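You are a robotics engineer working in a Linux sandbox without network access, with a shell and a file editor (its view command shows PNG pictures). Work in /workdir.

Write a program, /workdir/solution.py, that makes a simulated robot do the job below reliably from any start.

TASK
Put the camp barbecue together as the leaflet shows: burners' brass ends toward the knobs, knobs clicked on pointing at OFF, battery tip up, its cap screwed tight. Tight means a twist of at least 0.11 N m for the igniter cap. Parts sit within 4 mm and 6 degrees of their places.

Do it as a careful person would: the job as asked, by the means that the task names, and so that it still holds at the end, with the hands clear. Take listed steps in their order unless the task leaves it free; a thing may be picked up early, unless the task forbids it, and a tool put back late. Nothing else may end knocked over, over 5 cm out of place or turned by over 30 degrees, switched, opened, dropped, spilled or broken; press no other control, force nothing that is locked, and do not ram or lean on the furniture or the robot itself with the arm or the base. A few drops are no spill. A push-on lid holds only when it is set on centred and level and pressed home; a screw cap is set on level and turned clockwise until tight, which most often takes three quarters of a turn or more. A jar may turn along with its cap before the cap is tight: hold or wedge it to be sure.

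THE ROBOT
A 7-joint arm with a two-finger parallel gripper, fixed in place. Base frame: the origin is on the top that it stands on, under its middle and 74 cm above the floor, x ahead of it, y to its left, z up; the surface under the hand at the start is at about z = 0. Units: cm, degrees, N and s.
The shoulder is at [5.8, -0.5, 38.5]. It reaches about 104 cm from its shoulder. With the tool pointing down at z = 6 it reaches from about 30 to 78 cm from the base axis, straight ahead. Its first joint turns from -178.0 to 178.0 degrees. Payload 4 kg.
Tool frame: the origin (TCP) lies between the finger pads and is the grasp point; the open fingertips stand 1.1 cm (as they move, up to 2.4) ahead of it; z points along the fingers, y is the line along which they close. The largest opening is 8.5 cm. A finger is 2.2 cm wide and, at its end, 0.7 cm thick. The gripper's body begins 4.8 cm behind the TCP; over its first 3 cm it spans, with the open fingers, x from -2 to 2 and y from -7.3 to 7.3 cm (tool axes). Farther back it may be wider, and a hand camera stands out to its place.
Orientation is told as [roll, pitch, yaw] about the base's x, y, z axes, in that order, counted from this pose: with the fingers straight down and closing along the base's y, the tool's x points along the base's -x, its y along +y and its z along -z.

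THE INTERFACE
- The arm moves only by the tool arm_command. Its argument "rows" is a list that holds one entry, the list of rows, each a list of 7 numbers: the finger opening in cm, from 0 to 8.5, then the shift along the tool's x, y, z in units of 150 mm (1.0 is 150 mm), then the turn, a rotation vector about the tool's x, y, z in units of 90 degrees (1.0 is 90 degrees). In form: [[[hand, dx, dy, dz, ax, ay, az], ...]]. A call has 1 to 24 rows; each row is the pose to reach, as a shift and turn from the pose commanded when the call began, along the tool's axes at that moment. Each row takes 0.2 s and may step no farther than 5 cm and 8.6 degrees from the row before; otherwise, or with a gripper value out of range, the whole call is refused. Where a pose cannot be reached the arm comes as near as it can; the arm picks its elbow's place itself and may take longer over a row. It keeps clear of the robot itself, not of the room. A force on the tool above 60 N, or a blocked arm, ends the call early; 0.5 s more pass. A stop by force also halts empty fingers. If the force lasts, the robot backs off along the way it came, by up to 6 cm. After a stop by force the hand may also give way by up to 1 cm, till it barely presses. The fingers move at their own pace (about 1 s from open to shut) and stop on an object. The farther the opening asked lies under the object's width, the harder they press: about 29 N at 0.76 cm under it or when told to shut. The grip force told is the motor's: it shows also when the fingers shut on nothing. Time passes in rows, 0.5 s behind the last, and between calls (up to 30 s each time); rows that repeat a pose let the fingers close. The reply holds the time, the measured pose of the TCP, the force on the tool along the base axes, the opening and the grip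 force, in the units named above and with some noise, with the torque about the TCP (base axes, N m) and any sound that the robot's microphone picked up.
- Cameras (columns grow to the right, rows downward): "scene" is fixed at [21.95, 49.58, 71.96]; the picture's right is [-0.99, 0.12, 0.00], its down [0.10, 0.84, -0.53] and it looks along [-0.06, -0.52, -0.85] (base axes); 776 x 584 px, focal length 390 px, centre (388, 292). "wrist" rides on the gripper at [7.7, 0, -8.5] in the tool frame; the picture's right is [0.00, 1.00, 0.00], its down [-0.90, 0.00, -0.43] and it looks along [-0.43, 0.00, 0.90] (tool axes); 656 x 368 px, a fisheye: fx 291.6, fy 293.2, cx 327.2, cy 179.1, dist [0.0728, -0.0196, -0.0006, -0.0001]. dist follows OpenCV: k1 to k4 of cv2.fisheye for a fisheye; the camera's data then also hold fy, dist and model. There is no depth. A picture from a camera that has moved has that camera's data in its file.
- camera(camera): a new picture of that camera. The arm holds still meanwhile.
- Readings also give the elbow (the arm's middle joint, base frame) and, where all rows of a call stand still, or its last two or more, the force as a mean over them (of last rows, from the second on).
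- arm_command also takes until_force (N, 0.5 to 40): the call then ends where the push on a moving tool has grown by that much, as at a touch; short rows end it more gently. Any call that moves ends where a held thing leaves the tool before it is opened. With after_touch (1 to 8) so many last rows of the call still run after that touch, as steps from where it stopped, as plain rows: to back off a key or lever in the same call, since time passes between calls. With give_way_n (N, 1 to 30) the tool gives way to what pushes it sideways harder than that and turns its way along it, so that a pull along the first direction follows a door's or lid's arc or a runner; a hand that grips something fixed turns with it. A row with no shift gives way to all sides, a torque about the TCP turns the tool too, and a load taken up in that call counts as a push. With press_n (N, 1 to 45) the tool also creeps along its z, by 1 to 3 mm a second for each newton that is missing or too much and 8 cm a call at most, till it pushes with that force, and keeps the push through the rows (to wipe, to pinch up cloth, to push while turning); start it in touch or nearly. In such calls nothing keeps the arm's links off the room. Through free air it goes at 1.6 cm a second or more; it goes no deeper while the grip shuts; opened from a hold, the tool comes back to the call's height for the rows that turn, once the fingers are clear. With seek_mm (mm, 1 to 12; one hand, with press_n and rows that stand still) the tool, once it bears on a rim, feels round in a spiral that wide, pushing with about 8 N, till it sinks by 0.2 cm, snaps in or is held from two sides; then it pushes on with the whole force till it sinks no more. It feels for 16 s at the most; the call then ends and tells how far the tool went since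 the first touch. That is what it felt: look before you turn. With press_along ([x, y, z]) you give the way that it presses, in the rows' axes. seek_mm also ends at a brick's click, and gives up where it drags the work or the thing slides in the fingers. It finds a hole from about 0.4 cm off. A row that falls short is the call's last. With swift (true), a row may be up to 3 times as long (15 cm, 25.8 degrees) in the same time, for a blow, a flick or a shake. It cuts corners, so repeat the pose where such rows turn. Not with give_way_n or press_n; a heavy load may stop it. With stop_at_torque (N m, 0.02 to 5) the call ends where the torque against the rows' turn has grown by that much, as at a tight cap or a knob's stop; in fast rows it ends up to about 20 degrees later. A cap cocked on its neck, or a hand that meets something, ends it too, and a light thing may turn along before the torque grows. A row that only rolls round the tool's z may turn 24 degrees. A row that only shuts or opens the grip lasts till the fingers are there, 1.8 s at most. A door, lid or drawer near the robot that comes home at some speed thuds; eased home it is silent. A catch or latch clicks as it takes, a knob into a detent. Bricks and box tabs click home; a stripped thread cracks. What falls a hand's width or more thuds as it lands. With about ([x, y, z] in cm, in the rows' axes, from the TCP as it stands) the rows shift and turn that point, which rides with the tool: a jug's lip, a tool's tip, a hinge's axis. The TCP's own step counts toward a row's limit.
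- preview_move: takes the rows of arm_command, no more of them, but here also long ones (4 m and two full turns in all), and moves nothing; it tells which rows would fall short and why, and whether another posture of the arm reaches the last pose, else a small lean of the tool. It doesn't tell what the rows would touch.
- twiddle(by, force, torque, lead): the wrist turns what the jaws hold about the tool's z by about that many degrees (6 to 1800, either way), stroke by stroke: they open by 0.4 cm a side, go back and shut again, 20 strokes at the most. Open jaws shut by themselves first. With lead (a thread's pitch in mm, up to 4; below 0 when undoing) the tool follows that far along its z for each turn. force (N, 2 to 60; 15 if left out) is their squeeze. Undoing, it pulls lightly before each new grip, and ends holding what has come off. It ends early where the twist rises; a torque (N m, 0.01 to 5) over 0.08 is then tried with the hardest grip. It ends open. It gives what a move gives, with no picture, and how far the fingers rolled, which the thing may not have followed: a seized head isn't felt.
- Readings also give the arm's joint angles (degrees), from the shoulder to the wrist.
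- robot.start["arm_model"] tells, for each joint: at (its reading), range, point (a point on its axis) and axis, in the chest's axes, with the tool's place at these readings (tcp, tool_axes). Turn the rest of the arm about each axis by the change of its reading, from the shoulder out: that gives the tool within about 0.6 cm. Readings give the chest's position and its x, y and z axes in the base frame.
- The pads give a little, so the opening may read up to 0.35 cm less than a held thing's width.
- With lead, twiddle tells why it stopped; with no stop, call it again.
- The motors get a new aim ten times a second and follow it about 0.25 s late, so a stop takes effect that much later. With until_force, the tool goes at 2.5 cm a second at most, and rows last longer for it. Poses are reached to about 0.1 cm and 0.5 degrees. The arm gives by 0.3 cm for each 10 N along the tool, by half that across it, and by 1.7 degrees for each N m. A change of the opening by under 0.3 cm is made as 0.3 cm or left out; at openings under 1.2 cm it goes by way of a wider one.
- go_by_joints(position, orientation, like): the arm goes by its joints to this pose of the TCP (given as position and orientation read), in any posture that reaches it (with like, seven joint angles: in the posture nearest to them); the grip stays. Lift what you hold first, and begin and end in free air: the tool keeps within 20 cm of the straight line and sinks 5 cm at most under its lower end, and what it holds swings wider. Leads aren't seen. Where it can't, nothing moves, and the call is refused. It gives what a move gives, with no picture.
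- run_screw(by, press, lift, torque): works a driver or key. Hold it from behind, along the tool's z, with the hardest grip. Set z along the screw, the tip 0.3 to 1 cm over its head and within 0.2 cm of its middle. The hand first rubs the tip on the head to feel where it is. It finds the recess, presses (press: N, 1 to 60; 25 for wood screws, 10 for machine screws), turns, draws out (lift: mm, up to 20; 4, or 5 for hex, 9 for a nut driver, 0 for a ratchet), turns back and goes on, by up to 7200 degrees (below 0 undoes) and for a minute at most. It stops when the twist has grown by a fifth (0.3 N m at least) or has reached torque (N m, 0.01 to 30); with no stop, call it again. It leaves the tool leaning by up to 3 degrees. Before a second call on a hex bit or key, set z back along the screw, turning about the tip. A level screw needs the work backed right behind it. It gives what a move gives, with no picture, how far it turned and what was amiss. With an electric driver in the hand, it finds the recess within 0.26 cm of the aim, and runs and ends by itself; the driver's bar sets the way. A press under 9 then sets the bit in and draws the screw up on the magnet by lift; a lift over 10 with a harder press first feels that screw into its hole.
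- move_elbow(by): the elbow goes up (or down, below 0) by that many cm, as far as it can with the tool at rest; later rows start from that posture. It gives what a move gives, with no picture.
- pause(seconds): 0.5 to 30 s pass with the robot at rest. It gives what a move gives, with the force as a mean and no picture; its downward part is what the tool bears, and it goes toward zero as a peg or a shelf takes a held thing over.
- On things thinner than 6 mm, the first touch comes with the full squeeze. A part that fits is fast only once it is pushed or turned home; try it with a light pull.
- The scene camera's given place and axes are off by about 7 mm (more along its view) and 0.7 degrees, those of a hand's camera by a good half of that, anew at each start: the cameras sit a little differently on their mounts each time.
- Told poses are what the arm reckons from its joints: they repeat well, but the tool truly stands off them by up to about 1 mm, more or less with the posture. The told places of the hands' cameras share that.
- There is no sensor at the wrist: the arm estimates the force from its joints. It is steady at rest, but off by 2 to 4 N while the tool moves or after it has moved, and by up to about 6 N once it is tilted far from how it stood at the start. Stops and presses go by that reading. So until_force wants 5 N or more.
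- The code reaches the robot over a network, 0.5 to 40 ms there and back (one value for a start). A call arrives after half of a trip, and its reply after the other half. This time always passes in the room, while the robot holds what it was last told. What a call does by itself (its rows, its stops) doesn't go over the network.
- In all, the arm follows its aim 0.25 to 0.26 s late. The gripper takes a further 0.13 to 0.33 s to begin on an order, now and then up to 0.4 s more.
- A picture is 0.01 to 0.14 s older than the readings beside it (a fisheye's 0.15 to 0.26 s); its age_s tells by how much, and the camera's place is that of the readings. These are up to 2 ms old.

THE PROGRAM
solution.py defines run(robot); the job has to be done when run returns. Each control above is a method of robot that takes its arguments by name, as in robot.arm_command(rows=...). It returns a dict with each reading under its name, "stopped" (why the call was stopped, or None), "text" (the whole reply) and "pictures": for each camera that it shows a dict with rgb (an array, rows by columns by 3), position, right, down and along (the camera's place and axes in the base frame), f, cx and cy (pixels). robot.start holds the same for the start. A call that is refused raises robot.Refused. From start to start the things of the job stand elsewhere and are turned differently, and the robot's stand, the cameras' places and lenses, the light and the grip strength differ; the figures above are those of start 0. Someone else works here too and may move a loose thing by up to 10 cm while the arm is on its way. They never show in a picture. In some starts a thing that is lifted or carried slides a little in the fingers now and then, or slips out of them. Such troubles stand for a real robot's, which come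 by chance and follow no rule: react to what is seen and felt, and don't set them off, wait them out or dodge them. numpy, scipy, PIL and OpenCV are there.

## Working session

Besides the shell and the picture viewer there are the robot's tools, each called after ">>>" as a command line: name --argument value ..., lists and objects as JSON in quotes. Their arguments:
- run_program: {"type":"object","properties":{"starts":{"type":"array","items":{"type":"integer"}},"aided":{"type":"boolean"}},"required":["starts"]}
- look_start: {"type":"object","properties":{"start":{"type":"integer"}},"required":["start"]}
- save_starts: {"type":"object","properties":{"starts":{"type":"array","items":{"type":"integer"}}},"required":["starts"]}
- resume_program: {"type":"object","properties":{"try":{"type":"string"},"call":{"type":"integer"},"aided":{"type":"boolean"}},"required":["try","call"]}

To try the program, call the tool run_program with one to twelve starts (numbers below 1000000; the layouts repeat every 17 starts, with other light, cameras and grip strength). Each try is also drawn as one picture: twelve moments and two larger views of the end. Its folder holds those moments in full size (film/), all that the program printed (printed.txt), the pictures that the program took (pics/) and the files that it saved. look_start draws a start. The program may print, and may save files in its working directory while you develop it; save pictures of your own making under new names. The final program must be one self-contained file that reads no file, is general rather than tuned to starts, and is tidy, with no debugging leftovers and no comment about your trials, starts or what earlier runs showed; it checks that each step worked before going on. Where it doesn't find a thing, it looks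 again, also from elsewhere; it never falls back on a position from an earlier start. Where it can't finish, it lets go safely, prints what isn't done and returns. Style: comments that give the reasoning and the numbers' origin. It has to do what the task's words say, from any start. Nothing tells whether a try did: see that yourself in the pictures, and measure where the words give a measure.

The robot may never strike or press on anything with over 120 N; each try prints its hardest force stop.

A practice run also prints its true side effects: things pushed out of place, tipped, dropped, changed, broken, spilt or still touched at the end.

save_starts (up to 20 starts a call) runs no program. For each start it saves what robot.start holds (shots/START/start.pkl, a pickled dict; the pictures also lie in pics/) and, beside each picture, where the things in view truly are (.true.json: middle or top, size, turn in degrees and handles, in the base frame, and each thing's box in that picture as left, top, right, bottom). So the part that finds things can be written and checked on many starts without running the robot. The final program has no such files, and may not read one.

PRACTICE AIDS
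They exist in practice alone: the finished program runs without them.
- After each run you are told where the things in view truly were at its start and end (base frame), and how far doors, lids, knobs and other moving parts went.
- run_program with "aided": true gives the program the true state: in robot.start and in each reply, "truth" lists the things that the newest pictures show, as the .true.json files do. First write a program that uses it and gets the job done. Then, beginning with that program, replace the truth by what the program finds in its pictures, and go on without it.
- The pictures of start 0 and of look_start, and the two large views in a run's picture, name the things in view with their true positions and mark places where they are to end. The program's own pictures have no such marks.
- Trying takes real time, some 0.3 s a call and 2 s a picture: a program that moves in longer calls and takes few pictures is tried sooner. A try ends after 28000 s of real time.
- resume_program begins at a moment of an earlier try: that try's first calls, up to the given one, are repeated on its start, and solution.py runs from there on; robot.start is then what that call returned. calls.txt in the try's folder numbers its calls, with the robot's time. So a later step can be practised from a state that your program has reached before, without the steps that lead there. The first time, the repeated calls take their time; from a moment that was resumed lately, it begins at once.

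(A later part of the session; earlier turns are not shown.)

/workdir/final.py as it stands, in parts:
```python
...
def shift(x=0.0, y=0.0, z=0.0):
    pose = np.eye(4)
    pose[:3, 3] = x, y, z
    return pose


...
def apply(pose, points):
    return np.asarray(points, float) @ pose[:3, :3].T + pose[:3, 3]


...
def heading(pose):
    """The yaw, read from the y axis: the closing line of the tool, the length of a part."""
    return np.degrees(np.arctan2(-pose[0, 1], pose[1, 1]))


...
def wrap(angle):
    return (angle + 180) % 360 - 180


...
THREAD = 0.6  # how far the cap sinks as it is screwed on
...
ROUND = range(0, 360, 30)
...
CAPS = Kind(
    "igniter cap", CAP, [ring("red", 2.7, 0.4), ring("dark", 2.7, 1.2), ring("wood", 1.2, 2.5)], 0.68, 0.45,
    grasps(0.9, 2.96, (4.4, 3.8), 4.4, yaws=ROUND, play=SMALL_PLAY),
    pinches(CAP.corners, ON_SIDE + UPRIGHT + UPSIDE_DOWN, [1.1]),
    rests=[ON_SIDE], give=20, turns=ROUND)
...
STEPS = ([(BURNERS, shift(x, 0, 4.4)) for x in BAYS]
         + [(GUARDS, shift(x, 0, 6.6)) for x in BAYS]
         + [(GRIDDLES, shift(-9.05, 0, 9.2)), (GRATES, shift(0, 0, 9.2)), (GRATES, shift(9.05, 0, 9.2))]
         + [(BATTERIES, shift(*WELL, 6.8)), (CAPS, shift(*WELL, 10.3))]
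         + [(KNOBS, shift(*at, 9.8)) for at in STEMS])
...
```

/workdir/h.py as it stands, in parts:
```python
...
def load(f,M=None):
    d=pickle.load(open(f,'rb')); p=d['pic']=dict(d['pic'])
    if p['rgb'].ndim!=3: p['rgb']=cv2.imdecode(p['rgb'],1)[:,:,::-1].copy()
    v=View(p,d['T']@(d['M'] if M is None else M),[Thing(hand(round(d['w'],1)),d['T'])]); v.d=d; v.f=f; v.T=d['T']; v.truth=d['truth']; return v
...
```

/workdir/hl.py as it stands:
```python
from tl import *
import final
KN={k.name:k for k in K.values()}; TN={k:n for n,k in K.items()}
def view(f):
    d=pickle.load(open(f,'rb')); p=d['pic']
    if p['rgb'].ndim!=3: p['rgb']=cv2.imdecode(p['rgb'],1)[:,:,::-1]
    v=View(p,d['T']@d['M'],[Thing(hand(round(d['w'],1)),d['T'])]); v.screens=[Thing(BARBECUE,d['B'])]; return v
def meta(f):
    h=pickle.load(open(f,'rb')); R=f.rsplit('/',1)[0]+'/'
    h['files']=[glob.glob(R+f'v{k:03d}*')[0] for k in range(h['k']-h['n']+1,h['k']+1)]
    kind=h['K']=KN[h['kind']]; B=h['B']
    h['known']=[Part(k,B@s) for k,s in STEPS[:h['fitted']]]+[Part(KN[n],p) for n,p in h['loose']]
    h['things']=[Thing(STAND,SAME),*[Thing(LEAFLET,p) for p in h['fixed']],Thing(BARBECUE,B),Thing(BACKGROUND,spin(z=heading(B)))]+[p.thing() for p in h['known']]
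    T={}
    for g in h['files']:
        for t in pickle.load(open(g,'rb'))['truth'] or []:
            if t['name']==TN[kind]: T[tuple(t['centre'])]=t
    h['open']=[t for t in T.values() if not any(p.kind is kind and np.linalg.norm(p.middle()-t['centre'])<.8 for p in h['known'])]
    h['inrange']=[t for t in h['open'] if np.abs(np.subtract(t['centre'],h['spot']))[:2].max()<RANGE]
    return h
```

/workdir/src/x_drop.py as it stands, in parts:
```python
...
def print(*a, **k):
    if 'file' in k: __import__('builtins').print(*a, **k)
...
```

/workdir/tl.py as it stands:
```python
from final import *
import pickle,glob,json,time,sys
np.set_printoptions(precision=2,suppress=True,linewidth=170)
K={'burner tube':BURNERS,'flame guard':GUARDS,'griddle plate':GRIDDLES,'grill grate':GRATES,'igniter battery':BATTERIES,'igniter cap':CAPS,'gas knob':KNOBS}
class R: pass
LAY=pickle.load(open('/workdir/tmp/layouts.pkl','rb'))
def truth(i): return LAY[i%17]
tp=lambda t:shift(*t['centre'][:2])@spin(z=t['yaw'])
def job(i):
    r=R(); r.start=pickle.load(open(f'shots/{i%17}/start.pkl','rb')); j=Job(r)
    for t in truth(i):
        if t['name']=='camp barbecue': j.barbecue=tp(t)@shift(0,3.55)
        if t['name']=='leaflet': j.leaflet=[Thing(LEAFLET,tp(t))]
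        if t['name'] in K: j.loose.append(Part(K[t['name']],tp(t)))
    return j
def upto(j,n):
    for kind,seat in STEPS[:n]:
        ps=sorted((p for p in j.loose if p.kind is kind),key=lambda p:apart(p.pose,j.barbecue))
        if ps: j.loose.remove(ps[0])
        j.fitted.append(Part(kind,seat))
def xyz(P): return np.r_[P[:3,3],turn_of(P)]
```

```bash
cd /workdir; export OMP_NUM_THREADS=1 OPENBLAS_NUM_THREADS=1; cat > tmp/disp.py <<'E'
import sys; sys.path.insert(0,'/workdir')
from hl import *
for R in sorted(glob.glob(sys.argv[1])):
    seen={}
    for f in sorted(glob.glob(R+'/v*.pkl')):
        d=pickle.load(open(f,'rb')); T=d['truth']
        if not T or d['B'] is None: continue
        b=[t for t in T if t['name']=='camp barbecue']
        if not b: continue
        B=d['B']
        for i,(k,s) in enumerate(STEPS[:d['step']-('check_seat' in f)]):
            c=apply(B@s@shift(z=-THREAD*(k is CAPS)),k.shape.middle); ts=[t for t in T if t['name']==TN[k]]
            t=min(ts,key=lambda t:np.linalg.norm(t['centre']-c),default=None)
            if not t: continue
            o=B[:3,:3].T@(t['centre']-c)
            if np.linalg.norm(o)>4: continue
            y=wrap(2*(t['yaw']-heading(B)))/2*(k.turns is not ROUND)
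            if (np.linalg.norm(o)>.33 or abs(y)>3.5 or t['tilt']>3) and not(i in seen and np.linalg.norm(seen[i]-o)<.25):
                seen[i]=o; print(f[5:-4],i,k.name,o.round(1),round(y),t['tilt'])
E
python tmp/disp.py 'runs/03[2-8]_*' | head -50; grep -c DROP runs/03[4-7]*/log.txt | tr '\n' ' '
```

```text
032_start17/v068_measure_barbecue 0 burner [-0.  -1.3  0. ] -2 0
032_start17/v068_measure_barbecue 1 burner [-0.1 -1.6  0. ] -2 0
032_start17/v068_measure_barbecue 2 burner [-0.1 -1.8  0. ] -1 0
032_start17/v068_measure_barbecue 3 flame guard [-0.2 -1.1  0.1] -2 0
032_start17/v068_measure_barbecue 4 flame guard [-0.  -1.5  0.1] -2 0
032_start17/v069_measure_barbecue 0 burner [-0.   0.4  0. ] 0 0
032_start17/v069_measure_barbecue 1 burner [-0.1  0.4  0. ] 0 0
032_start17/v069_measure_barbecue 2 burner [-0.1  0.5  0. ] 1 0
032_start17/v069_measure_barbecue 3 flame guard [-0.2  0.5  0.1] 0 0
032_start17/v069_measure_barbecue 4 flame guard [-0.1  0.5  0.1] 0 0
032_start18/v067_measure_barbecue 0 burner [-0.9 -1.9  0. ] 1 0
032_start18/v067_measure_barbecue 1 burner [-1.  -1.7  0. ] 1 0
032_start18/v067_measure_barbecue 2 burner [-1.  -1.3  0. ] 1 0
032_start18/v068_measure_barbecue 0 burner [0.1 0.4 0. ] -1 0
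032_start18/v068_measure_barbecue 2 burner [-0.   0.3  0. ] -1 0
032_start19/v056_measure_barbecue 0 burner [-1.5  0.8  0. ] -1 0
032_start19/v056_measure_barbecue 1 burner [-1.5  0.7  0. ] -1 0
032_start19/v057_measure_barbecue 0 burner [-0.   0.8  0. ] -1 0
032_start19/v057_measure_barbecue 1 burner [0.  0.7 0. ] -1 0
032_start20/v059_measure_barbecue 0 burner [ 0.1 -1.3  0. ] 3 0
032_start20/v060_measure_barbecue 0 burner [0.1 0.5 0. ] 1 0
032_start21/v061_measure_barbecue 1 burner [-0.2 -2.   0. ] 82 0
032_start21/v062_measure_barbecue 0 burner [-1.   0.1  0. ] 0 0
032_start21/v062_measure_barbecue 1 burner [-1.   0.1  0. ] 0 0
032_start21/v062_measure_barbecue 2 burner [-0.9  0.3  0. ] 0 0
032_start21/v063_measure_barbecue 2 burner [0.  0.6 0. ] 2 0
032_start24/v059_measure_barbecue 0 burner [ 0.1 -1.5  0. ] 2 0
032_start24/v060_measure_barbecue 0 burner [0.1 0.4 0. ] 0 0
032_start26/v056_measure_barbecue 0 burner [ 0.1 -1.9  0. ] 2 0
032_start26/v056_measure_barbecue 1 burner [ 0.  -1.6  0. ] 2 0
032_start26/v057_measure_barbecue 0 burner [0.1 0.4 0. ] 0 0
032_start26/v057_measure_barbecue 1 burner [0.  0.4 0. ] 0 0
032_start27/v059_measure_barbecue 0 burner [ 0.1 -1.3  0. ] 2 0
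032_start27/v060_measure_barbecue 0 burner [0.1 0.5 0. ] 0 0
032_start29/v079_measure_barbecue 0 burner [0.1 0.5 0. ] 1 0
032_start29/v079_measure_barbecue 1 burner [0.1 0.5 0. ] 1 0
032_start29/v079_measure_barbecue 2 burner [-0.   0.6  0. ] 0 0
032_start29/v079_measure_barbecue 3 flame guard [-0.1  0.5  0.1] 1 0
032_start29/v079_measure_barbecue 4 flame guard [-0.1  0.7  0.1] 0 0
032_start29/v079_measure_barbecue 5 flame guard [-0.   0.6  0.1] 1 0
032_start30/v050_measure_barbecue 0 burner [1.5 0.5 0. ] 0 0
032_start30/v050_measure_barbecue 1 burner [1.5 0.4 0. ] 0 0
032_start30/v051_measure_barbecue 0 burner [0.  0.5 0. ] 0 0
032_start30/v051_measure_barbecue 1 burner [-0.   0.4  0. ] 0 0
032_start31/v072_measure_barbecue 0 burner [0.  0.6 0. ] -1 0
032_start31/v072_measure_barbecue 1 burner [-0.1  0.5  0. ] -1 0
032_start31/v072_measure_barbecue 2 burner [-0.1  0.4  0. ] -1 0
032_start31/v072_measure_barbecue 3 flame guard [0.2 0.6 0.1] -1 0
032_start31/v072_measure_barbecue 4 flame guard [0.  0.5 0.1] -1 0
032_start31/v072_measure_barbecue 5 flame guard [0.1 0.5 0.1] -1 0
runs/034_start131/log.txt:7 runs/034_start132/log.txt:1 runs/034_start133/log.txt:5 runs/034_start134/log.txt:4 runs/035_start135/log.txt:0 runs/035_start136/log.txt:0 runs/035_start137/log.txt:0 runs/035_start138/log.txt:0 runs/035_start139/log.txt:0 runs/035_start140/log.txt:0 runs/035_start141/log.txt:0 runs/035_start142/log.txt:0 runs/036_start143/log.txt:1 runs/036_start144/log.txt:1 runs/036_start145/log.txt:6 runs/036_start146/log.txt:2 runs/036_start147/log.txt:2 runs/036_start148/log.txt:3 runs/037_start145/log.txt:3 runs/037_start146/log.txt:3 runs/037_start147/log.txt:2 runs/037_start148/log.txt:3 Traceback (most recent call last):
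  File "/workdir/tmp/disp.py", line 19, in <module>
    seen[i]=o; print(f[5:-4],i,k.name,o.round(1),round(y),t['tilt'])
               ~~~~~^^^^^^^^^^^^^^^^^^^^^^^^^^^^^^^^^^^^^^^^^^^^^^^^
BrokenPipeError: [Errno 32] Broken pipe
```

```bash
cd /workdir; ls; cat mk.sh; wc -l src/*.py; ls runs | tail -30
```

```text
base.py
c2.py
cam.py
dev.py
dr.py
ed.py
final.py
h.py
he.py
hl.py
hr.py
hunt.py
lg.sh
lr.sh
mk.sh
old
ov.py
pics
runs
sb.sh
shots
sim.py
solution.py
src
start0
t.py
t2.py
t3.py
tl.py
tmp
tune.py
vp.py
cd /workdir; cat src/a_geom.py src/b_shapes.py src/c_view.py src/d_kinds.py src/e_arm.py src/f_job.py > final.py
if [ "$1" = final ]; then cp final.py solution.py; else cat final.py src/z_debug.py > solution.py; fi
python -c "import final" 
   225 src/a_geom.py
    81 src/b_shapes.py
   390 src/c_view.py
   196 src/d_kinds.py
   154 src/e_arm.py
   681 src/f_job.py
   101 src/m0.py
    50 src/x_collect.py
    29 src/x_drop.py
    10 src/x_resume.py
    23 src/x_survey.py
    96 src/z_debug.py
  2036 total
034_start133
034_start134
035_start135
035_start136
035_start137
035_start138
035_start139
035_start140
035_start141
035_start142
036_start143
036_start144
036_start145
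036_start146
036_start147
036_start148
037_start145
037_start146
037_start147
037_start148
038_start158
038_start160
038_start161
038_start162
038_start163
038_start164
038_start165
038_start166
039_start158
040_start158
```

```bash
cd /workdir; cat src/f_job.py
```

```text
# ----------------------------------------------------------------------------------------------
# The job.
# ----------------------------------------------------------------------------------------------

OVERHEAD = 31  # the fingers pass over the leaflet, which at 26.5 cm is the tallest thing around
CLEAR = 21  # they pass over a part that has fallen into the barbecue and sticks up from it
HOVER = 13  # a held part passes over the knobs that are already on, whose tops are at 12.5 cm
STRADDLE = 1.3  # fingertips this far apart sit on both slopes of a burner's or a flame guard's back
ROOMY = 0.8  # four times the error of a measured pose: more room makes a grasp no safer
# Where to offer a part to its seat, try after try, in steps of about the seats' play.
FEELERS = [(0, 0), (0, 0), (0, 0.2), (0, -0.2), (0.2, 0), (-0.2, 0), (0, 0.4), (0, -0.4)]
TRIES = 12  # for each step; pulling a part nearer or turning it over takes one, too


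@dataclasses.dataclass(eq=False)
class Part:
    kind: Kind
    pose: np.ndarray

    def thing(self, frame=SAME):
        return Thing(self.kind.shape, frame @ self.pose)

    def middle(self):
        return apply(self.pose, self.kind.shape.middle)

    def upright(self):
        """Whether it stands on the table as it should, to twice the error of a hunt."""
        return tilt(self.pose) < 4 and abs(self.pose[2, 3]) < 0.4

    def on_barbecue(self):
        return self.middle()[2] > 2.6  # on the table, no part's middle is as high

    def among(self, parts):
        return any(part.kind is self.kind and apart(part.pose, self.pose) < 0.7 for part in parts)


class Job:
    def __init__(self, robot):
        self.robot, self.arm = robot, Arm(robot)
        self.mount = MOUNT
        self.barbecue = None  # its pose
        self.chart = None  # of the table
        self.leaflet = []
        self.loose = []  # parts whose poses are known
        self.lost = []  # the parts that the present step misses, as they were last
        self.leads = []  # where the chart shows something like them
        self.fitted = []  # parts in their seats, with poses in the barbecue's frame
        self.held = None  # the part in the hand, with its pose in the tool frame
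        self.grasp = None  # how it is held
        self.source = None  # where the tool took it
        self.tried = []  # the present step's grasps so far; another go prefers another grasp
        self.astray = True  # whether all has to be looked at afresh

    def step(self):
        """The kind of part that comes next, and its seat."""
        return STEPS[min(len(self.fitted), len(STEPS) - 1)]

    def wanted(self):
        return collections.Counter(kind for kind, _ in STEPS[len(self.fitted):])

    def missing(self):
        return self.wanted() - collections.Counter(part.kind for part in self.loose)

    # Keeping clear.

    def furniture(self):
        things = [Thing(STAND, SAME), *self.leaflet]
        if self.barbecue is not None:  # it stands square on the table
            things += [Thing(BARBECUE, self.barbecue), Thing(BACKGROUND, spin(z=heading(self.barbecue)))]
        return things

    def obstacles(self, but=None):
        fitted = [part.thing(self.barbecue) for part in self.fitted if self.barbecue is not None]
        return self.furniture() + fitted + [part.thing() for part in self.loose if part is not but]

    def room(self, tool, width, held=None, but=None):
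        """How near the hand, and what it holds, comes to anything else."""
        moving, things = [Thing(hand(round(width, 1)), tool), Thing(WRIST, tool)], self.obstacles(but)
        if held:
            moving.append(held.thing(tool))
            things.append(Thing(TABLE, SAME))
        return min((gap(one, other) for other in things for one in moving
                    if apart(tool, other.pose) < other.shape.radius + 40), default=3.0)

    def travel(self, goal, lowest=0.0):
        """Up, across and down again, no higher than it takes to pass everything, by 1.5 cm if it can."""
        arm = self.arm
        sweep = [arm.aim, *arm.sweep(goal), goal]
        slope = np.linspace(arm.aim[2, 3], goal[2, 3], len(sweep))
        for margin, bulge in itertools.product((1.5, 0.3), (0, 12)):  # a wider arc clears the stand
            way = [shift(*bulge * sin(angle) * arm.outward(pose)) @ pose
                   for pose, angle in zip(sweep, np.linspace(0, 180, len(sweep)))]
            for height in np.arange(max(lowest, slope.min()), 48):
                path = [arm.drawn_in(at_height(pose, max(height, z))) for pose, z in zip(way, slope)]
                if all(self.room(pose, arm.width, self.held) > margin for pose in path):
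                    arm.follow(path + [goal], step=2 if self.held else 4)
                    return
        raise Setback("there is no free way")

    # Looking.

    def look(self):
        """A picture of the hand camera, taken once the arm has come to rest."""
        arm = self.arm
        arm.rest()
        picture = self.robot.camera(camera="wrist")["pictures"]["wrist"]
        view = View(picture, arm.pose @ self.mount, [Thing(hand(round(arm.width, 1)), arm.pose)])
        view.screens = [Thing(BARBECUE, self.barbecue)] if self.barbecue is not None else []
        return view

    def look_down(self, pose, lowest=0.0):
        """A list of one view from about this pose, leaned or raised as reach and room ask; or of none."""
        arm = self.arm
        arm.grip(WIDEST)
        for rise, lean in itertools.product((0, 5, 10), (0, 10, -10, 20, -20, 30, 40)):
            tool = arm.leaned(shift(z=rise) @ pose @ DOWN, lean)
            if arm.reaches(tool) and self.room(tool, WIDEST) > 1.6:
                with contextlib.suppress(FellShort):  # a view from near there is as good
                    self.travel(tool, lowest)
                arm.raise_elbow()
                return [self.look()]
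        return []

    def spot_barbecue(self):
        """Finds the barbecue to a few centimetres, which is enough to aim the hand camera."""
        picture = self.robot.camera(camera="scene")["pictures"]["scene"]
        pose = np.eye(4)
        pose[:3] = np.transpose([picture[key] for key in ("right", "down", "along", "position")])
        views = [View(picture, pose)]
        for bearing in (0, 40, -40, None):
            chart = Chart(views, shift(45, 0), (55, 70), 1.0)
            for pose, _ in chart.search(BARBECUE_PROBES, np.arange(0, 360, 6), 15, 0.55):
                return pose
            if bearing is not None:
                views = self.look_down(spin(z=bearing) @ shift(45, 0, 36) @ spin(z=180), OVERHEAD)
        raise Setback("the barbecue is not to be seen")

    def measure_barbecue(self):
        """Views from four sides give both the barbecue's pose and how the camera sits on the hand."""
        if self.barbecue is None:
            self.barbecue = self.spot_barbecue()
        views = []
        for x, y, z, yaw in ((0, -3, 30, -90), (-4, -4, 30, 0), (5, -4, 24, 180), (0, -8, CLEAR, 90)):
            views += self.look_down(self.barbecue @ shift(x, y, z) @ spin(z=yaw), 0 if views else OVERHEAD)
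            found = Chart(views, self.barbecue, (32, 32), 0.5).search(
                BARBECUE_PROBES, np.arange(0, 360, 2), 15, 0.5)
            if not found:
                self.barbecue = None
                raise Setback("the barbecue is not where it seemed to be")
            self.barbecue = found[0][0]
        for view in views:
            view.screens = []

        def place(numbers, view):
            return view.pose @ inv(view.pose @ nudge(numbers[3:])) @ slid(self.barbecue, numbers)

        # The camera does not move on its mount, and the empty barbecue shows the most edges.
        play = np.array([1, 1, 1, 2, 2, 2]) * (1 if self.mount is MOUNT else 0.001)
        numbers, share = fit(TOP, views, place, [2, 2, 3, *play], (16, 12, 8, 5, 3, 2, 2))
        if share < 0.25:  # a true fit meets about half of the edges, a false one a tenth
            raise Setback("the barbecue's edges cannot be made out")
        self.barbecue, self.mount = slid(self.barbecue, numbers), self.mount @ nudge(numbers[3:])

    def recognise(self):
        """What looks like a wanted part on the chart, best first, each with whether it is believed."""
        finds, parts = [], {}
        for kind in self.wanted():
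            yaws = [0] if kind.turns is ROUND else np.arange(0, 360 / len(kind.turns), 30 / kind.shape.radius)
            for spot, score in self.chart.search(kind.probes, yaws, 2.5, 0.7 * kind.least):
                points = apply(spot, kind.shape.points[::5])
                views = sorted(self.chart.views,
                               key=lambda view: apart(view.pose, spot) - 100 * view.shows(points).mean())
                numbers, share = fit(kind.shape, views[:3], lambda numbers, _: slid(spot, numbers),
                                     [1, 1, 0.01 if kind.turns is ROUND else 40], (9, 6, 4, 3, 2))
                believed = score > kind.least and share > 0.1
                finds.append((believed, score + share / 4, kind, slid(spot, numbers)))
        for believed, _, kind, pose in sorted(finds, key=lambda find: find[:2], reverse=True):
            # Of two finds that overlap, the weaker one is a misreading of the stronger.
            core = apply(pose, 0.8 * kind.shape.points)
            if not (any(other.kind.shape.spans(apply(inv(other.pose), core)) for other in parts)
                    or any(other.shape.distance(apply(inv(other.pose), core)).min() < 0
                           for other in self.furniture())):
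                parts[Part(kind, pose)] = believed
        return parts

    def survey(self, offset):
        """Charts the table and notes the parts on it. What is gone or unsure becomes a lead."""
        views = []
        for x, y in ((26, -2), (52, -22), (26, -24), (0, -24), (-24, -22), (-44, -22), (-36, -6)):
            views += self.look_down(self.barbecue @ shift(x + offset, y + offset / 2, 30) @ spin(z=90))
        for view in views:
            view.blinds += view.screens
        self.chart = Chart(views, self.barbecue @ shift(3, -6), (85, 42), 0.33)
        for pose, _ in self.chart.search(LEAFLET_PROBES, np.arange(-40, 41, 2), 50, 0.75)[:1]:
            self.leaflet = [Thing(LEAFLET, pose)]
        kind, _ = self.step()
        before = [part for part in self.loose if part.kind is kind]
        upright = [part for part in before if part.upright()]
        self.loose, self.leads = [], []
        for part, believed in self.recognise().items():
            # From afar, a part that has fallen over may pass for an upright one.
            if part.kind is kind and (self.lost or upright != before):
                believed = believed and part.among(upright)
            if believed and self.missing()[part.kind]:
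                self.loose.append(part)
            elif part.kind is kind:
                self.leads.append(part.middle())
        self.lost += [part for part in before if not (part.upright() and part.among(self.loose))]

    def search(self):
        """Hunts for the parts that the step misses. A find counts once the views are centred on it."""
        def farness(spot, others):
            return min((np.linalg.norm(spot - other) for other in others), default=99)

        kind, _ = self.step()
        # A lost part is under where it was, half-way up the tallest place that it may lie in.
        lost = [np.minimum(part.middle(), [np.inf, np.inf, 7.5]) for part in reversed(self.lost)]
        leads = sorted(self.leads, key=lambda spot: farness(spot, lost))
        around = [spot + 1.4 * RANGE * np.array([cos(way), sin(way), 0])
                  for spot in lost[:1] for way in ROUND[::2]]
        spots = [spot for spot in leads if farness(spot, lost) < RANGE] + lost + leads + around
        visited, doubtful = [], {}
        while spots and self.missing()[kind]:
            spot = spots.pop(0)
            if farness(spot, visited) < 3 or (lost and farness(spot, lost) > 3 * RANGE):
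                continue
            visited.append(spot)
            sureness, part = self.examine(kind, spot)
            if sureness < 0.7 * kind.sure:
                continue
            if farness(part.middle(), visited) > 4:
                spots.insert(0, part.middle())
            elif sureness > kind.sure:
                self.note(part)
            else:
                doubtful[part] = sureness
        if doubtful and self.missing()[kind]:  # the fingers will tell whether it is there
            self.note(max(doubtful, key=doubtful.get))
        if not self.missing()[kind]:
            self.lost = []
        self.leads = []

    def examine(self, kind, spot):
        """The best find of a part in views from four sides of a spot, and how sure it is."""
        # The hand stays over the stretch of the table that it surveys, and in front of the robot.
        table = spin(z=heading(self.barbecue))
        x, y, z = np.clip(apply(inv(table), spot), (-95, -62, 3), (30, -12, 12))
        above = table @ shift(x, y, z + 15) @ spin(z=CHANCE.uniform(10, 35))
        views = [view for yaw in range(0, 360, 90)  # set off sideways, so that the fingers hide little
                 for view in self.look_down(above @ spin(z=yaw) @ shift(y=6), CLEAR)]
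        for view in views:  # else the hunt would find the known ones again, a little nearer to the camera
            view.blinds += [thing for thing in self.obstacles() if thing.shape is kind.shape]
        for part in self.lost:
            if views and kind.shape.long and on_end(part.pose) and apart(part.pose, shift(*spot)) < 4:
                share, pose = fit_on_end(kind.shape, views, part.pose)
                if share > 0.42:  # true fits meet 0.55 or more, false ones 0.3 at most
                    return 1, Part(kind, pose)
        sureness, pose = hunt(kind.shape, views, spot, self.obstacles()) if views[1:] else (0, SAME)
        return sureness, Part(kind, pose)

    def note(self, part):
        """Notes a part that was hunted for. A long one may have fallen right into its seat."""
        kind, seat = self.step()
        offsets = (inv(self.barbecue @ seat @ spin(z=turn)) @ part.pose for turn in kind.turns)
        if kind.shape.long and any(near(offset, 0.35, 3) for offset in offsets):
            self.fitted.append(Part(kind, seat))
            return
        if kind.shape.lowest(part.pose) < 0.6:  # height is what the views tell least well
            part.pose = kind.shape.grounded(part.pose)
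        if part.upright():
            part.pose = shift(*part.pose[:2, 3]) @ spin(z=heading(part.pose))
        self.loose.append(part)

    def remeasure(self, part):
        """A last look at an upright part from just over it: someone may have moved it."""
        kind, view, finds = part.kind, self.look(), []
        # Several beginnings, lest the outline settle on the next facet.
        for aside, reaches in itertools.product((0, 0.3, -0.3), [(20, 14, 9, 6, 4, 3, 2), (3, 3, 3, 2)]):
< truncated lines 279-389 >
...s(wrap(yaw + heading(grasp.laid @ grasp.pose) - heading(part.pose @ grasp.pose)))
            bare = self.chart.bare(spots[:, None] + outline).min(axis=1)
            merit = np.where(bare > 1, np.minimum(bare, 6) - remote - turning / 180, -np.inf)
            while merit.max() > -8 and sum(option[1] == yaw for option in options) < 5:
                options.append((merit.max(), yaw, spots[merit.argmax()]))
                merit[np.linalg.norm(spots - spots[merit.argmax()], axis=1) < 5] = -np.inf
        for _, yaw, point in sorted(options, key=lambda option: -option[0]):
            laid = shift(*point) @ spin(z=yaw) @ grasp.laid
            if (all(gap(Thing(shape, laid), other) > 1.5 for other in self.obstacles(but=part))
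                    and self.access(part, laid, grasp, 0.7)
                    and any(self.access(part, laid, other, 0.7) for other in sequels)):
                return shift(*point) @ spin(z=yaw)
        return None

    def way_up(self, tool):
        """How to lift the held part: straight up, or first drawn aside, as from under a handle."""
        def tightness(leg):
            poses = [shift(*leg * share) @ tool for share in (0.3, 0.6, 1)]
            poses += [shift(z=z) @ poses[-1] for z in (1, 2.5, 4, 6, 8)]
            return sum(max(0.25 - self.room(pose, self.arm.width, self.held), 0) for pose in poses)

        leg = np.array([0, 0, 1.0])
        if tightness(leg) > 0:
            along = (tool @ self.held.pose)[:3, 1]
            ways = [along, -along, -tool[:3, 2]]
            ways += [(cos(way), sin(way), rise) for way in ROUND for rise in (0.1, 0.7)]
            legs = [leg] + [far * unit(np.array(way)) for way in ways for far in (2.5, 5)]
            leg = min(legs, key=lambda leg: tightness(leg) + np.linalg.norm(leg[:2]) / 8)
        return [shift(*leg) @ tool, shift(*leg) @ shift(z=BACK - 1) @ tool]

    def landing(self, part):
        """The nearest spot within reach where the part has room whichever way it may turn."""
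        disc = Shape(rod(part.kind.shape.radius, (0, 3), sides=12), spacing=2)
        for far, way in itertools.product(range(5, 45, 2), range(0, 360, 10)):
            spot = shift(far * cos(way), far * sin(way)) @ shift(*part.pose[:3, 3])
            if (self.arm.reaches(shift(*2 * self.arm.outward(spot)) @ spot @ spin(z=180) @ DOWN)
                    and apart(spot, SAME) < apart(part.pose, SAME)
                    and all(gap(Thing(disc, spot), other) > 0.3 for other in self.obstacles(but=part))):
                return spot
        raise Setback(f"there is nowhere to pull the {part.kind.name} to")

    # Handling.

    def drag(self, part):
        """Pulls a grate that is too far off for a grasp nearer, with the fingertips between its bars."""
        arm = self.arm
        pull = self.landing(part)[:3, 3] - part.pose[:3, 3]
        across, along, _ = -arm.outward(part.pose) @ part.pose[:3, :3]
        # Where the bars run toward the robot, the fingers straddle one; else they share a slot.
        straddle = abs(along) > 0.5
        opening = BARS / abs(along) - 0.7 if straddle else 0
        lead = apply(part.pose, (np.sign(across) * BARS * (1 if straddle else 1.5), 5 * along, 0))
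        corner = shift(-1.1, 0, fingertip(opening))

        def fingers_at(spot, z):
            """The fingertips' lower edge at a spot, leaning no more than reach asks."""
            x, y, _ = outward = arm.outward(shift(*spot))
            facing = shift(*spot[:2], z) @ spin(z=np.degrees(np.arctan2(-y, -x)))
            for lean in range(10, 56, 5):
                tool = facing @ spin(y=lean) @ DOWN @ inv(corner)
                if arm.reaches(shift(*outward) @ tool):
                    return tool
            raise Setback(f"the {part.kind.name} is out of reach")

        arm.grip(opening)
        self.travel(fingers_at(lead, 4))
        arm.settle(fingers_at(lead, 2))
        arm.follow([fingers_at(lead, 0.3)], step=0.25, until_force=6)
        # Should they have met a bar, 0.4 cm of the arm's give (12 N) drops them into the next slot.
        z = max((arm.pose @ corner)[2, 3] - 0.4, 0.3)
        path = [fingers_at(lead + way, z) for way in np.linspace(0 * pull, pull + 3 * unit(pull), 16)]
        arm.follow(itertools.takewhile(lambda tool: self.room(tool, opening, but=part) > 1.5, path), step=1)
        arm.follow([shift(z=BACK) @ arm.aim], step=1)
        self.astray = True

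    def tug(self, parts):
        """Where the fingers have no room, their tips press on a part and draw it to where there is more."""
        arm, options = self.arm, []
        for part, y, yaw in itertools.product(parts, (0, 5, -5), (90, -90)):
            shape, others = part.kind.shape, self.obstacles(but=part)
            points = apply(part.pose, shape.points[np.abs(shape.points[:, 1] - y * shape.long) < 1.5])
            top = points[points[:, 2] > points[:, 2].max() - 0.1].mean(axis=0)
            tool = shift(*top) @ spin(z=heading(part.pose) + yaw) @ DOWN @ shift(z=-fingertip(STRADDLE))
            for way in ROUND if self.reaches(tool) else ():
                move = shift(2.5 * cos(way), 2.5 * sin(way))
                if ((part.on_barbecue() or self.chart.bare(apply(move @ move, top)) > 1)  # not off the table
                        and all(self.room(pose, STRADDLE, but=part) > 0.2 for pose in (tool, move @ tool))):
                    gaps = [other.shape.distance(apply(inv(other.pose) @ move, points)) for other in others]
                    merit = np.min(gaps, axis=0, initial=3).mean() - abs(y) / 20
                    options.append((merit + CHANCE.uniform(0, 0.5), tool, move))  # so that tries differ
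        if not options:
            raise Setback(f"there is no room for the fingers at the {parts[0].kind.name}")
        _, tool, move = max(options, key=lambda option: option[0])
        arm.grip(STRADDLE)
        self.travel(shift(z=8) @ tool)
        self.descend(tool, 1, slack=2)
        arm.follow([shift(z=-0.2) @ move @ arm.aim], step=0.5, until_force=20)  # 0.2 cm of give are 7 N
        self.astray = True

    def holds(self):
        slack = 0.17 + 0.05 * self.grasp.width  # the pads give, and a thin thing may sit askew
        least = self.grasp.width - slack if self.grasp.firm else 0.1
        return least < self.arm.width < self.grasp.width + slack

    def take(self, part, grasp):
        arm, self.grasp = self.arm, grasp
        over = part.pose @ grasp.pose @ shift(z=-BACK)
        arm.grip(grasp.opening)
        self.travel(shift(z=8) @ over)
        arm.raise_elbow()
        arm.creep([over])
        if part.upright():
            self.remeasure(part)
        tool = part.pose @ grasp.pose
        arm.settle(tool @ shift(z=-BACK))
        self.source = tool
        self.tried.append(grasp)
        if self.descend(tool, 0) > 0.3:
            raise Setback(f"the fingers met something on their way to the {part.kind.name}")
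        arm.grip(0)
        if not self.holds():
            raise Setback(f"the fingers did not close on the {part.kind.name}")
        # The pads centre the part between them; any other miss of the arm stays in the grip.
        x, _, z = apply(inv(arm.pose), tool[:3, 3])
        self.held = Part(part.kind, shift(x, 0, z) @ inv(grasp.pose))
        self.loose.remove(part)
        self.chart.wipe(part.thing())

    def lift(self):
        with contextlib.suppress(FellShort):  # the arm has then backed out, which lifts the part too
            self.arm.creep(self.way_up(self.arm.aim))

    def descend(self, tool, beyond, slack=0.3):
        """Feels its way to a pose, or `beyond` cm under it. Tells how far above it the tool stopped."""
        arm = self.arm
        for _ in range(2):  # the force reading is rough, so an early stop is tried again
            near = arm.aim[2, 3] < tool[2, 3] + 2
            if near or not arm.follow([shift(z=1.5) @ tool if beyond else tool], step=0.5, until_force=7):
                arm.follow([shift(z=-beyond) @ tool], step=0.2, until_force=6)
            if arm.pose[2, 3] < tool[2, 3] + slack:
                break
        return arm.pose[2, 3] - tool[2, 3]

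    def line_up(self, place):
        """Holds the part over its place and looks at both. Tells where the place is."""
        arm, held = self.arm, self.held
        hover = at_height(self.barbecue @ place, HOVER) @ inv(held.pose)
        # A long part's end is lost against the firebox; it shows well over the deck or the table.
        ahead = shift(*5 * unit(hover[:3, 0] * [1, 1, 0])) @ hover
        self.travel(ahead if held.kind.shape.long and arm.reaches(ahead) else hover, hover[2, 3])
        arm.raise_elbow()
        view = self.look()
        self.measure_held(view)
        return self.track_barbecue(view) @ place

    def lower(self, place):
        """Brings the held part to its seat, where the fingers still hold it."""
        arm, held = self.arm, self.held
        slack = 0.35 + held.kind.drop  # a part that has missed its seat stands 0.4 cm higher or more
        for feeler in FEELERS:
            seat = shift(*self.barbecue[:3, :2] @ feeler) @ self.line_up(place)
            arm.follow([at_height(seat, HOVER) @ inv(held.pose)], step=2)
            arm.settle(at_height(seat, 12 if held.kind is CAPS else 11.3) @ inv(held.pose))
            height = self.descend(seat @ inv(held.pose), 0.8, slack)
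            if self.click_on(height) if held.kind is KNOBS else height < slack:
                return
            arm.follow([at_height(arm.aim @ held.pose, HOVER) @ inv(held.pose)], step=1)
        raise Setback(f"the {held.kind.name} does not go into its seat")

    def click_on(self, height):
        """A knob's bore has next to no play, so it feels for its stem. It snaps on at 15 to 20 N."""
        arm = self.arm
        arm.sounds = ""
        arm.press(22, **({"seek_mm": 5} if height > 0.35 else {}))
        if "snap" not in arm.sounds and (arm.pose @ self.held.pose)[2, 3] < 10.3:
            arm.press(30)
        return "snap" in arm.sounds

    def screw_tight(self):
        """The thread has a 2 mm lead and about three turns; 0.2 N m is well over what is asked."""
        arm = self.arm
        for _ in range(4):
            stopped = arm.note(self.robot.twiddle(by=540, force=20, torque=0.2, lead=2))
            arm.aim, arm.opening = arm.pose, arm.width
            if stopped and "rose to the torque" in stopped:
                return
        raise Setback("the cap does not come tight")

    def let_go(self, opening):
        """Opens and takes the hand up, clear of everything."""
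        arm = self.arm
        arm.grip(opening)
        if self.held:
            self.lost.append(Part(self.held.kind, arm.pose @ self.held.pose))
        self.held = None
        back = arm.drawn_in(arm.aim @ shift(z=-BACK))
        with contextlib.suppress(FellShort):
            arm.follow([back], step=1)
        with contextlib.suppress(FellShort):
            arm.follow([arm.drawn_in(at_height(back, max(back[2, 3], CLEAR)))])

    def rearrange(self, part, grasp, spot):
        """Turns a fallen part toward upright, or moves a part to where the hand gets at it better."""
        self.take(part, grasp)
        self.lift()
        tool = spot @ grasp.laid @ inv(self.held.pose)
        self.travel(shift(z=BACK) @ tool)
        self.descend(tool, 0.1)
        self.let_go(grasp.release)
        self.lost[-1].pose = spot @ grasp.laid  # it settles squarely on the table
        self.search()

    def withdraw(self):
        """Puts a held part back where it came from and takes the hand away."""
        arm = self.arm
        arm.rest(1.5)  # fingers that have lost their part shut in this time
        if self.held and arm.opening == 0 and arm.width > 0.12:
            arm.follow([arm.drawn_in(shift(z=BACK) @ arm.aim)], step=1)
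            # A part that has swung round in the fingers may hang down by its whole length.
            self.travel(shift(z=8) @ self.source @ shift(z=-BACK), 0 if self.holds() else OVERHEAD)
            self.descend(self.source, 0.5)
        self.let_go(min(max(arm.width + 0.8, 1.3), WIDEST))

    # The steps.

    def install(self, kind, seat):
        """One go at bringing a part to its seat; it may only get as far as making the part ready."""
        parts = sorted((part for part in self.loose if part.kind is kind),
                       key=lambda part: apart(part.pose, self.barbecue))
        if not parts and kind is BATTERIES:  # no hunt finds it if it has slipped into its well
            self.fitted.append(Part(kind, seat))
            return
        if not parts:
            raise Setback(f"no {kind.name} is to be seen")
        parts = [part for part in parts if part.on_barbecue()] or parts  # it is in the others' way
        if plan := self.plan(parts, kind.grasps, functools.partial(self.seating, seat)):
            part, grasp, place = plan
            self.take(part, grasp)
            if kind is not CAPS or apart(part.pose, self.barbecue @ seat) > 0.4:  # else its thread has caught
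                self.lift()
                self.lower(place)
            if kind is CAPS:
                self.screw_tight()
            self.fitted.append(Part(kind, seat))
            self.let_go(grasp.release)
        elif kind is GRATES and parts[0].upright() and apart(parts[0].pose, SAME) > 70:
            self.drag(parts[0])
        else:
            for part in parts:
                self.chart.wipe(part.thing())
            if plan := self.plan(parts, kind.rescues, self.clearing):
                self.rearrange(*plan)
            else:
                self.tug(parts)

    def take_stock(self, offset):
        if self.barbecue is not None:
            self.withdraw()
        self.measure_barbecue()
        self.survey(offset)
        self.search()
        self.astray = False

    def manage(self, step):
        """Does a step, looking afresh after each setback. Tells whether it got done."""
        self.tried = []
        for attempt in range(TRIES):
            try:
                if self.astray:
                    self.take_stock((0, 0, 6, -6)[attempt % 4])
                if len(self.fitted) == step:
                    self.install(*self.step())
                if len(self.fitted) > step:
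                    self.check_seat()
                if len(self.fitted) > step:
                    return True
            except (Setback, self.robot.Refused) as setback:
                print(f"Looking again, since {setback}")
                self.astray = True
        return False


def run(robot):
    job = Job(robot)
    done = sum(1 for _ in itertools.takewhile(job.manage, range(len(STEPS))))
    if done == len(STEPS):
        print("The barbecue is put together.")
    else:
        print("Not done: " + ", ".join(kind.name for kind, _ in STEPS[done:]))
    try:
        job.withdraw()
    except (Setback, robot.Refused) as setback:
        print(f"The hand may not be clear, since {setback}")
```

```bash
cd /workdir; sed -n 275,392p src/f_job.py
```

```text
        """A last look at an upright part from just over it: someone may have moved it."""
        kind, view, finds = part.kind, self.look(), []
        # Several beginnings, lest the outline settle on the next facet.
        for aside, reaches in itertools.product((0, 0.3, -0.3), [(20, 14, 9, 6, 4, 3, 2), (3, 3, 3, 2)]):
            pose = part.pose @ shift(aside)
            numbers, share = fit(kind.shape, [view], lambda numbers, _: slid(pose, numbers),
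                                 [1, 1, 0.01 if kind.turns is ROUND else 20], reaches)
            finds.append((share, slid(pose, numbers)))
        _, pose = max(finds, key=lambda find: find[0])
        if apart(pose, part.pose) > 1 or confirms(view, kind.shape, pose) < 0.17:  # it is 0.5 as a rule
            raise Setback(f"the {kind.name} is no longer where it lay")
        part.pose = pose

    def measure_held(self, view):
        tool, held, shape = self.arm.pose, self.held, self.held.kind.shape
        if not self.holds():
            raise Setback(f"the {held.kind.name} has slipped")
        numbers, _ = fit(shape, [view], lambda numbers, _: tool @ nudge(numbers) @ held.pose,
                         self.grasp.play, (32, 24, 14, 8, 5, 3, 2)[0 if shape.long else 2:])
        pose = nudge(numbers) @ held.pose
        if shape.long and confirms(view, shape, tool @ pose) < 0.13:  # a third of the usual share
            raise Setback(f"the {held.kind.name} does not sit in the fingers as it should")
        held.pose = pose

    def track_barbecue(self, view):
        """Seen in one picture with the held part, the arm's own error drops out."""
        view.screens = [self.held.thing(self.arm.pose)] + [part.thing(self.barbecue) for part in self.fitted]
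        numbers, _ = fit(TOP, [view], lambda numbers, _: slid(self.barbecue, numbers),
                         [0.1, 0.1, 0.1], (8, 5, 3, 2))
        # Half of the usual share, which is less once the griddle hides the rim.
        if confirms(view, TOP, slid(self.barbecue, numbers)) < (0.2 if self.wanted()[GRIDDLES] else 0.1):
            raise Setback("the barbecue has moved")
        return slid(self.barbecue, numbers)

    def check_seat(self):
        """Looks at the part that was let go last. If it is not in its seat, it is hunted for."""
        part = self.fitted[-1]
        kind, seat = part.kind, self.barbecue @ part.pose @ shift(z=-THREAD * (part.kind is CAPS))
        yaw = np.copysign(90, wrap(heading(self.arm.aim) - heading(seat)))
        views = self.look_down(at_height(seat, CLEAR) @ spin(z=yaw))
        if not views:
            raise Setback(f"the {kind.name}'s seat cannot be looked at")
        numbers, share = fit(kind.shape, views, lambda numbers, _: seat @ nudge(numbers),
                             [0.5, 0.5, 0.3, 2, 2, 10])
        # Even a flame guard, dark in the dark firebox, shows twice the least share. A small part is
        # centred by its socket, but one view tells its place less well.
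        least, off = (0.05, 0.4) if kind.shape.long else (0.15, 0.7)
        if share > least and near(nudge(numbers), off, 5):
            self.lost = []
            return
        self.fitted.pop()
        self.search()
        if self.missing()[kind]:
            raise Setback(f"the {kind.name} is not to be seen in its seat")

    # Planning.

    def reaches(self, *tools):
        """A tool that leans far keeps its wrist from the table's ends: what stands there is not known."""
        wrists = [apply(inv(self.barbecue) @ tool, self.arm.wrist) for tool in tools if tilt(tool) < 145]
        return all(abs(x) < 62 for x, _, _ in wrists) and self.arm.reaches(*tools)

    def access(self, part, pose, grasp, least=0.1):
        """The hand's room in taking a part that lies in this pose; 0 if it is under `least`."""
        tool, room = pose @ grasp.pose, ROOMY
        if least >= ROOMY or not grasp.suits(pose):
            return 0
        way = [tool] + [shift(z=z) @ tool @ shift(z=-BACK) for z in (0, 4, 8)]
        for step in way:
            if room > least:
                room = min(room, self.room(step, grasp.opening, but=part))
        return room if room > least and self.reaches(way[0], way[-1]) else 0

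    def plan(self, parts, grasps, placing):
        """Which part to take, how to hold it and where to put it: roomy first, then upright."""
        best, plan, patience = -np.inf, None, 200  # placing may take a second for each grasp
        for grasp, part in itertools.product(sorted(grasps, key=lambda grasp: grasp.cost), parts):
            repeats = sum(near(inv(grasp.pose) @ other.pose, 1.5, 20) for other in self.tried)
            cost = grasp.cost + 0.3 * repeats
            room = patience and self.access(part, part.pose, grasp, max(best + cost, 0.1))
            place = placing(part, grasp) if room else None
            patience -= bool(room)
            if place is not None and room - cost - tilt(place) / 40 > best:
                best, plan = room - cost - tilt(place) / 40, (part, grasp, place)
        return plan

    def seating(self, seat, part, grasp):
        """The pose, in the barbecue's frame, in which to lower a part so that the hand has room.

        Beside a wall the part is rolled a little away from it and settles when it is let go."""
        def awkwardness(turn):
            if part.kind.turns is ROUND:  # the camera to the front, where it sees most
                return abs(wrap(heading(spin(z=turn) @ grasp.pose) - 90))
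            return abs(wrap(heading(self.barbecue) + turn - heading(part.pose)))

        rolls = (0, 3, 6, 9, 12) if part.kind.shape.long else [0]
        for roll, turn in itertools.product(rolls, sorted(part.kind.turns, key=awkwardness)):
            place = seat @ part.kind.shape.grounded(spin(y=-np.sign(seat[0, 3]) * roll) @ spin(z=turn))
            tool = shift(z=part.kind.drop) @ self.barbecue @ place @ grasp.pose
            if (all(self.room(shift(z=z) @ tool, grasp.release, but=part) > 0.2 for z in (0, 2, 4))
                    and self.arm.reaches(tool)):
                return place
        return None

    def clearing(self, part, grasp):
        """A bare spot on the table to lay a part on, and from which a better grasp can take it."""
        shape, sequels = part.kind.shape, part.kind.sequels(grasp)
        spots = apply(self.chart.frame, self.chart.grid[::6, ::6].reshape(-1, 3))
        # The arm leans the tool most freely at the middle of its reach.
        remote = (np.abs(np.linalg.norm(spots, axis=1) - 50) / 4
                  + np.linalg.norm(spots - self.barbecue[:3, 3], axis=1) / 15)
        options = []
        for yaw in ROUND if sequels else ():
            outline = apply(spin(z=yaw) @ grasp.laid, shape.points[::len(shape.points) // 40])
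            turning = abs(wrap(yaw + heading(grasp.laid @ grasp.pose) - heading(part.pose @ grasp.pose)))
            bare = self.chart.bare(spots[:, None] + outline).min(axis=1)
            merit = np.where(bare > 1, np.minimum(bare, 6) - remote - turning / 180, -np.inf)
            while merit.max() > -8 and sum(option[1] == yaw for option in options) < 5:
```

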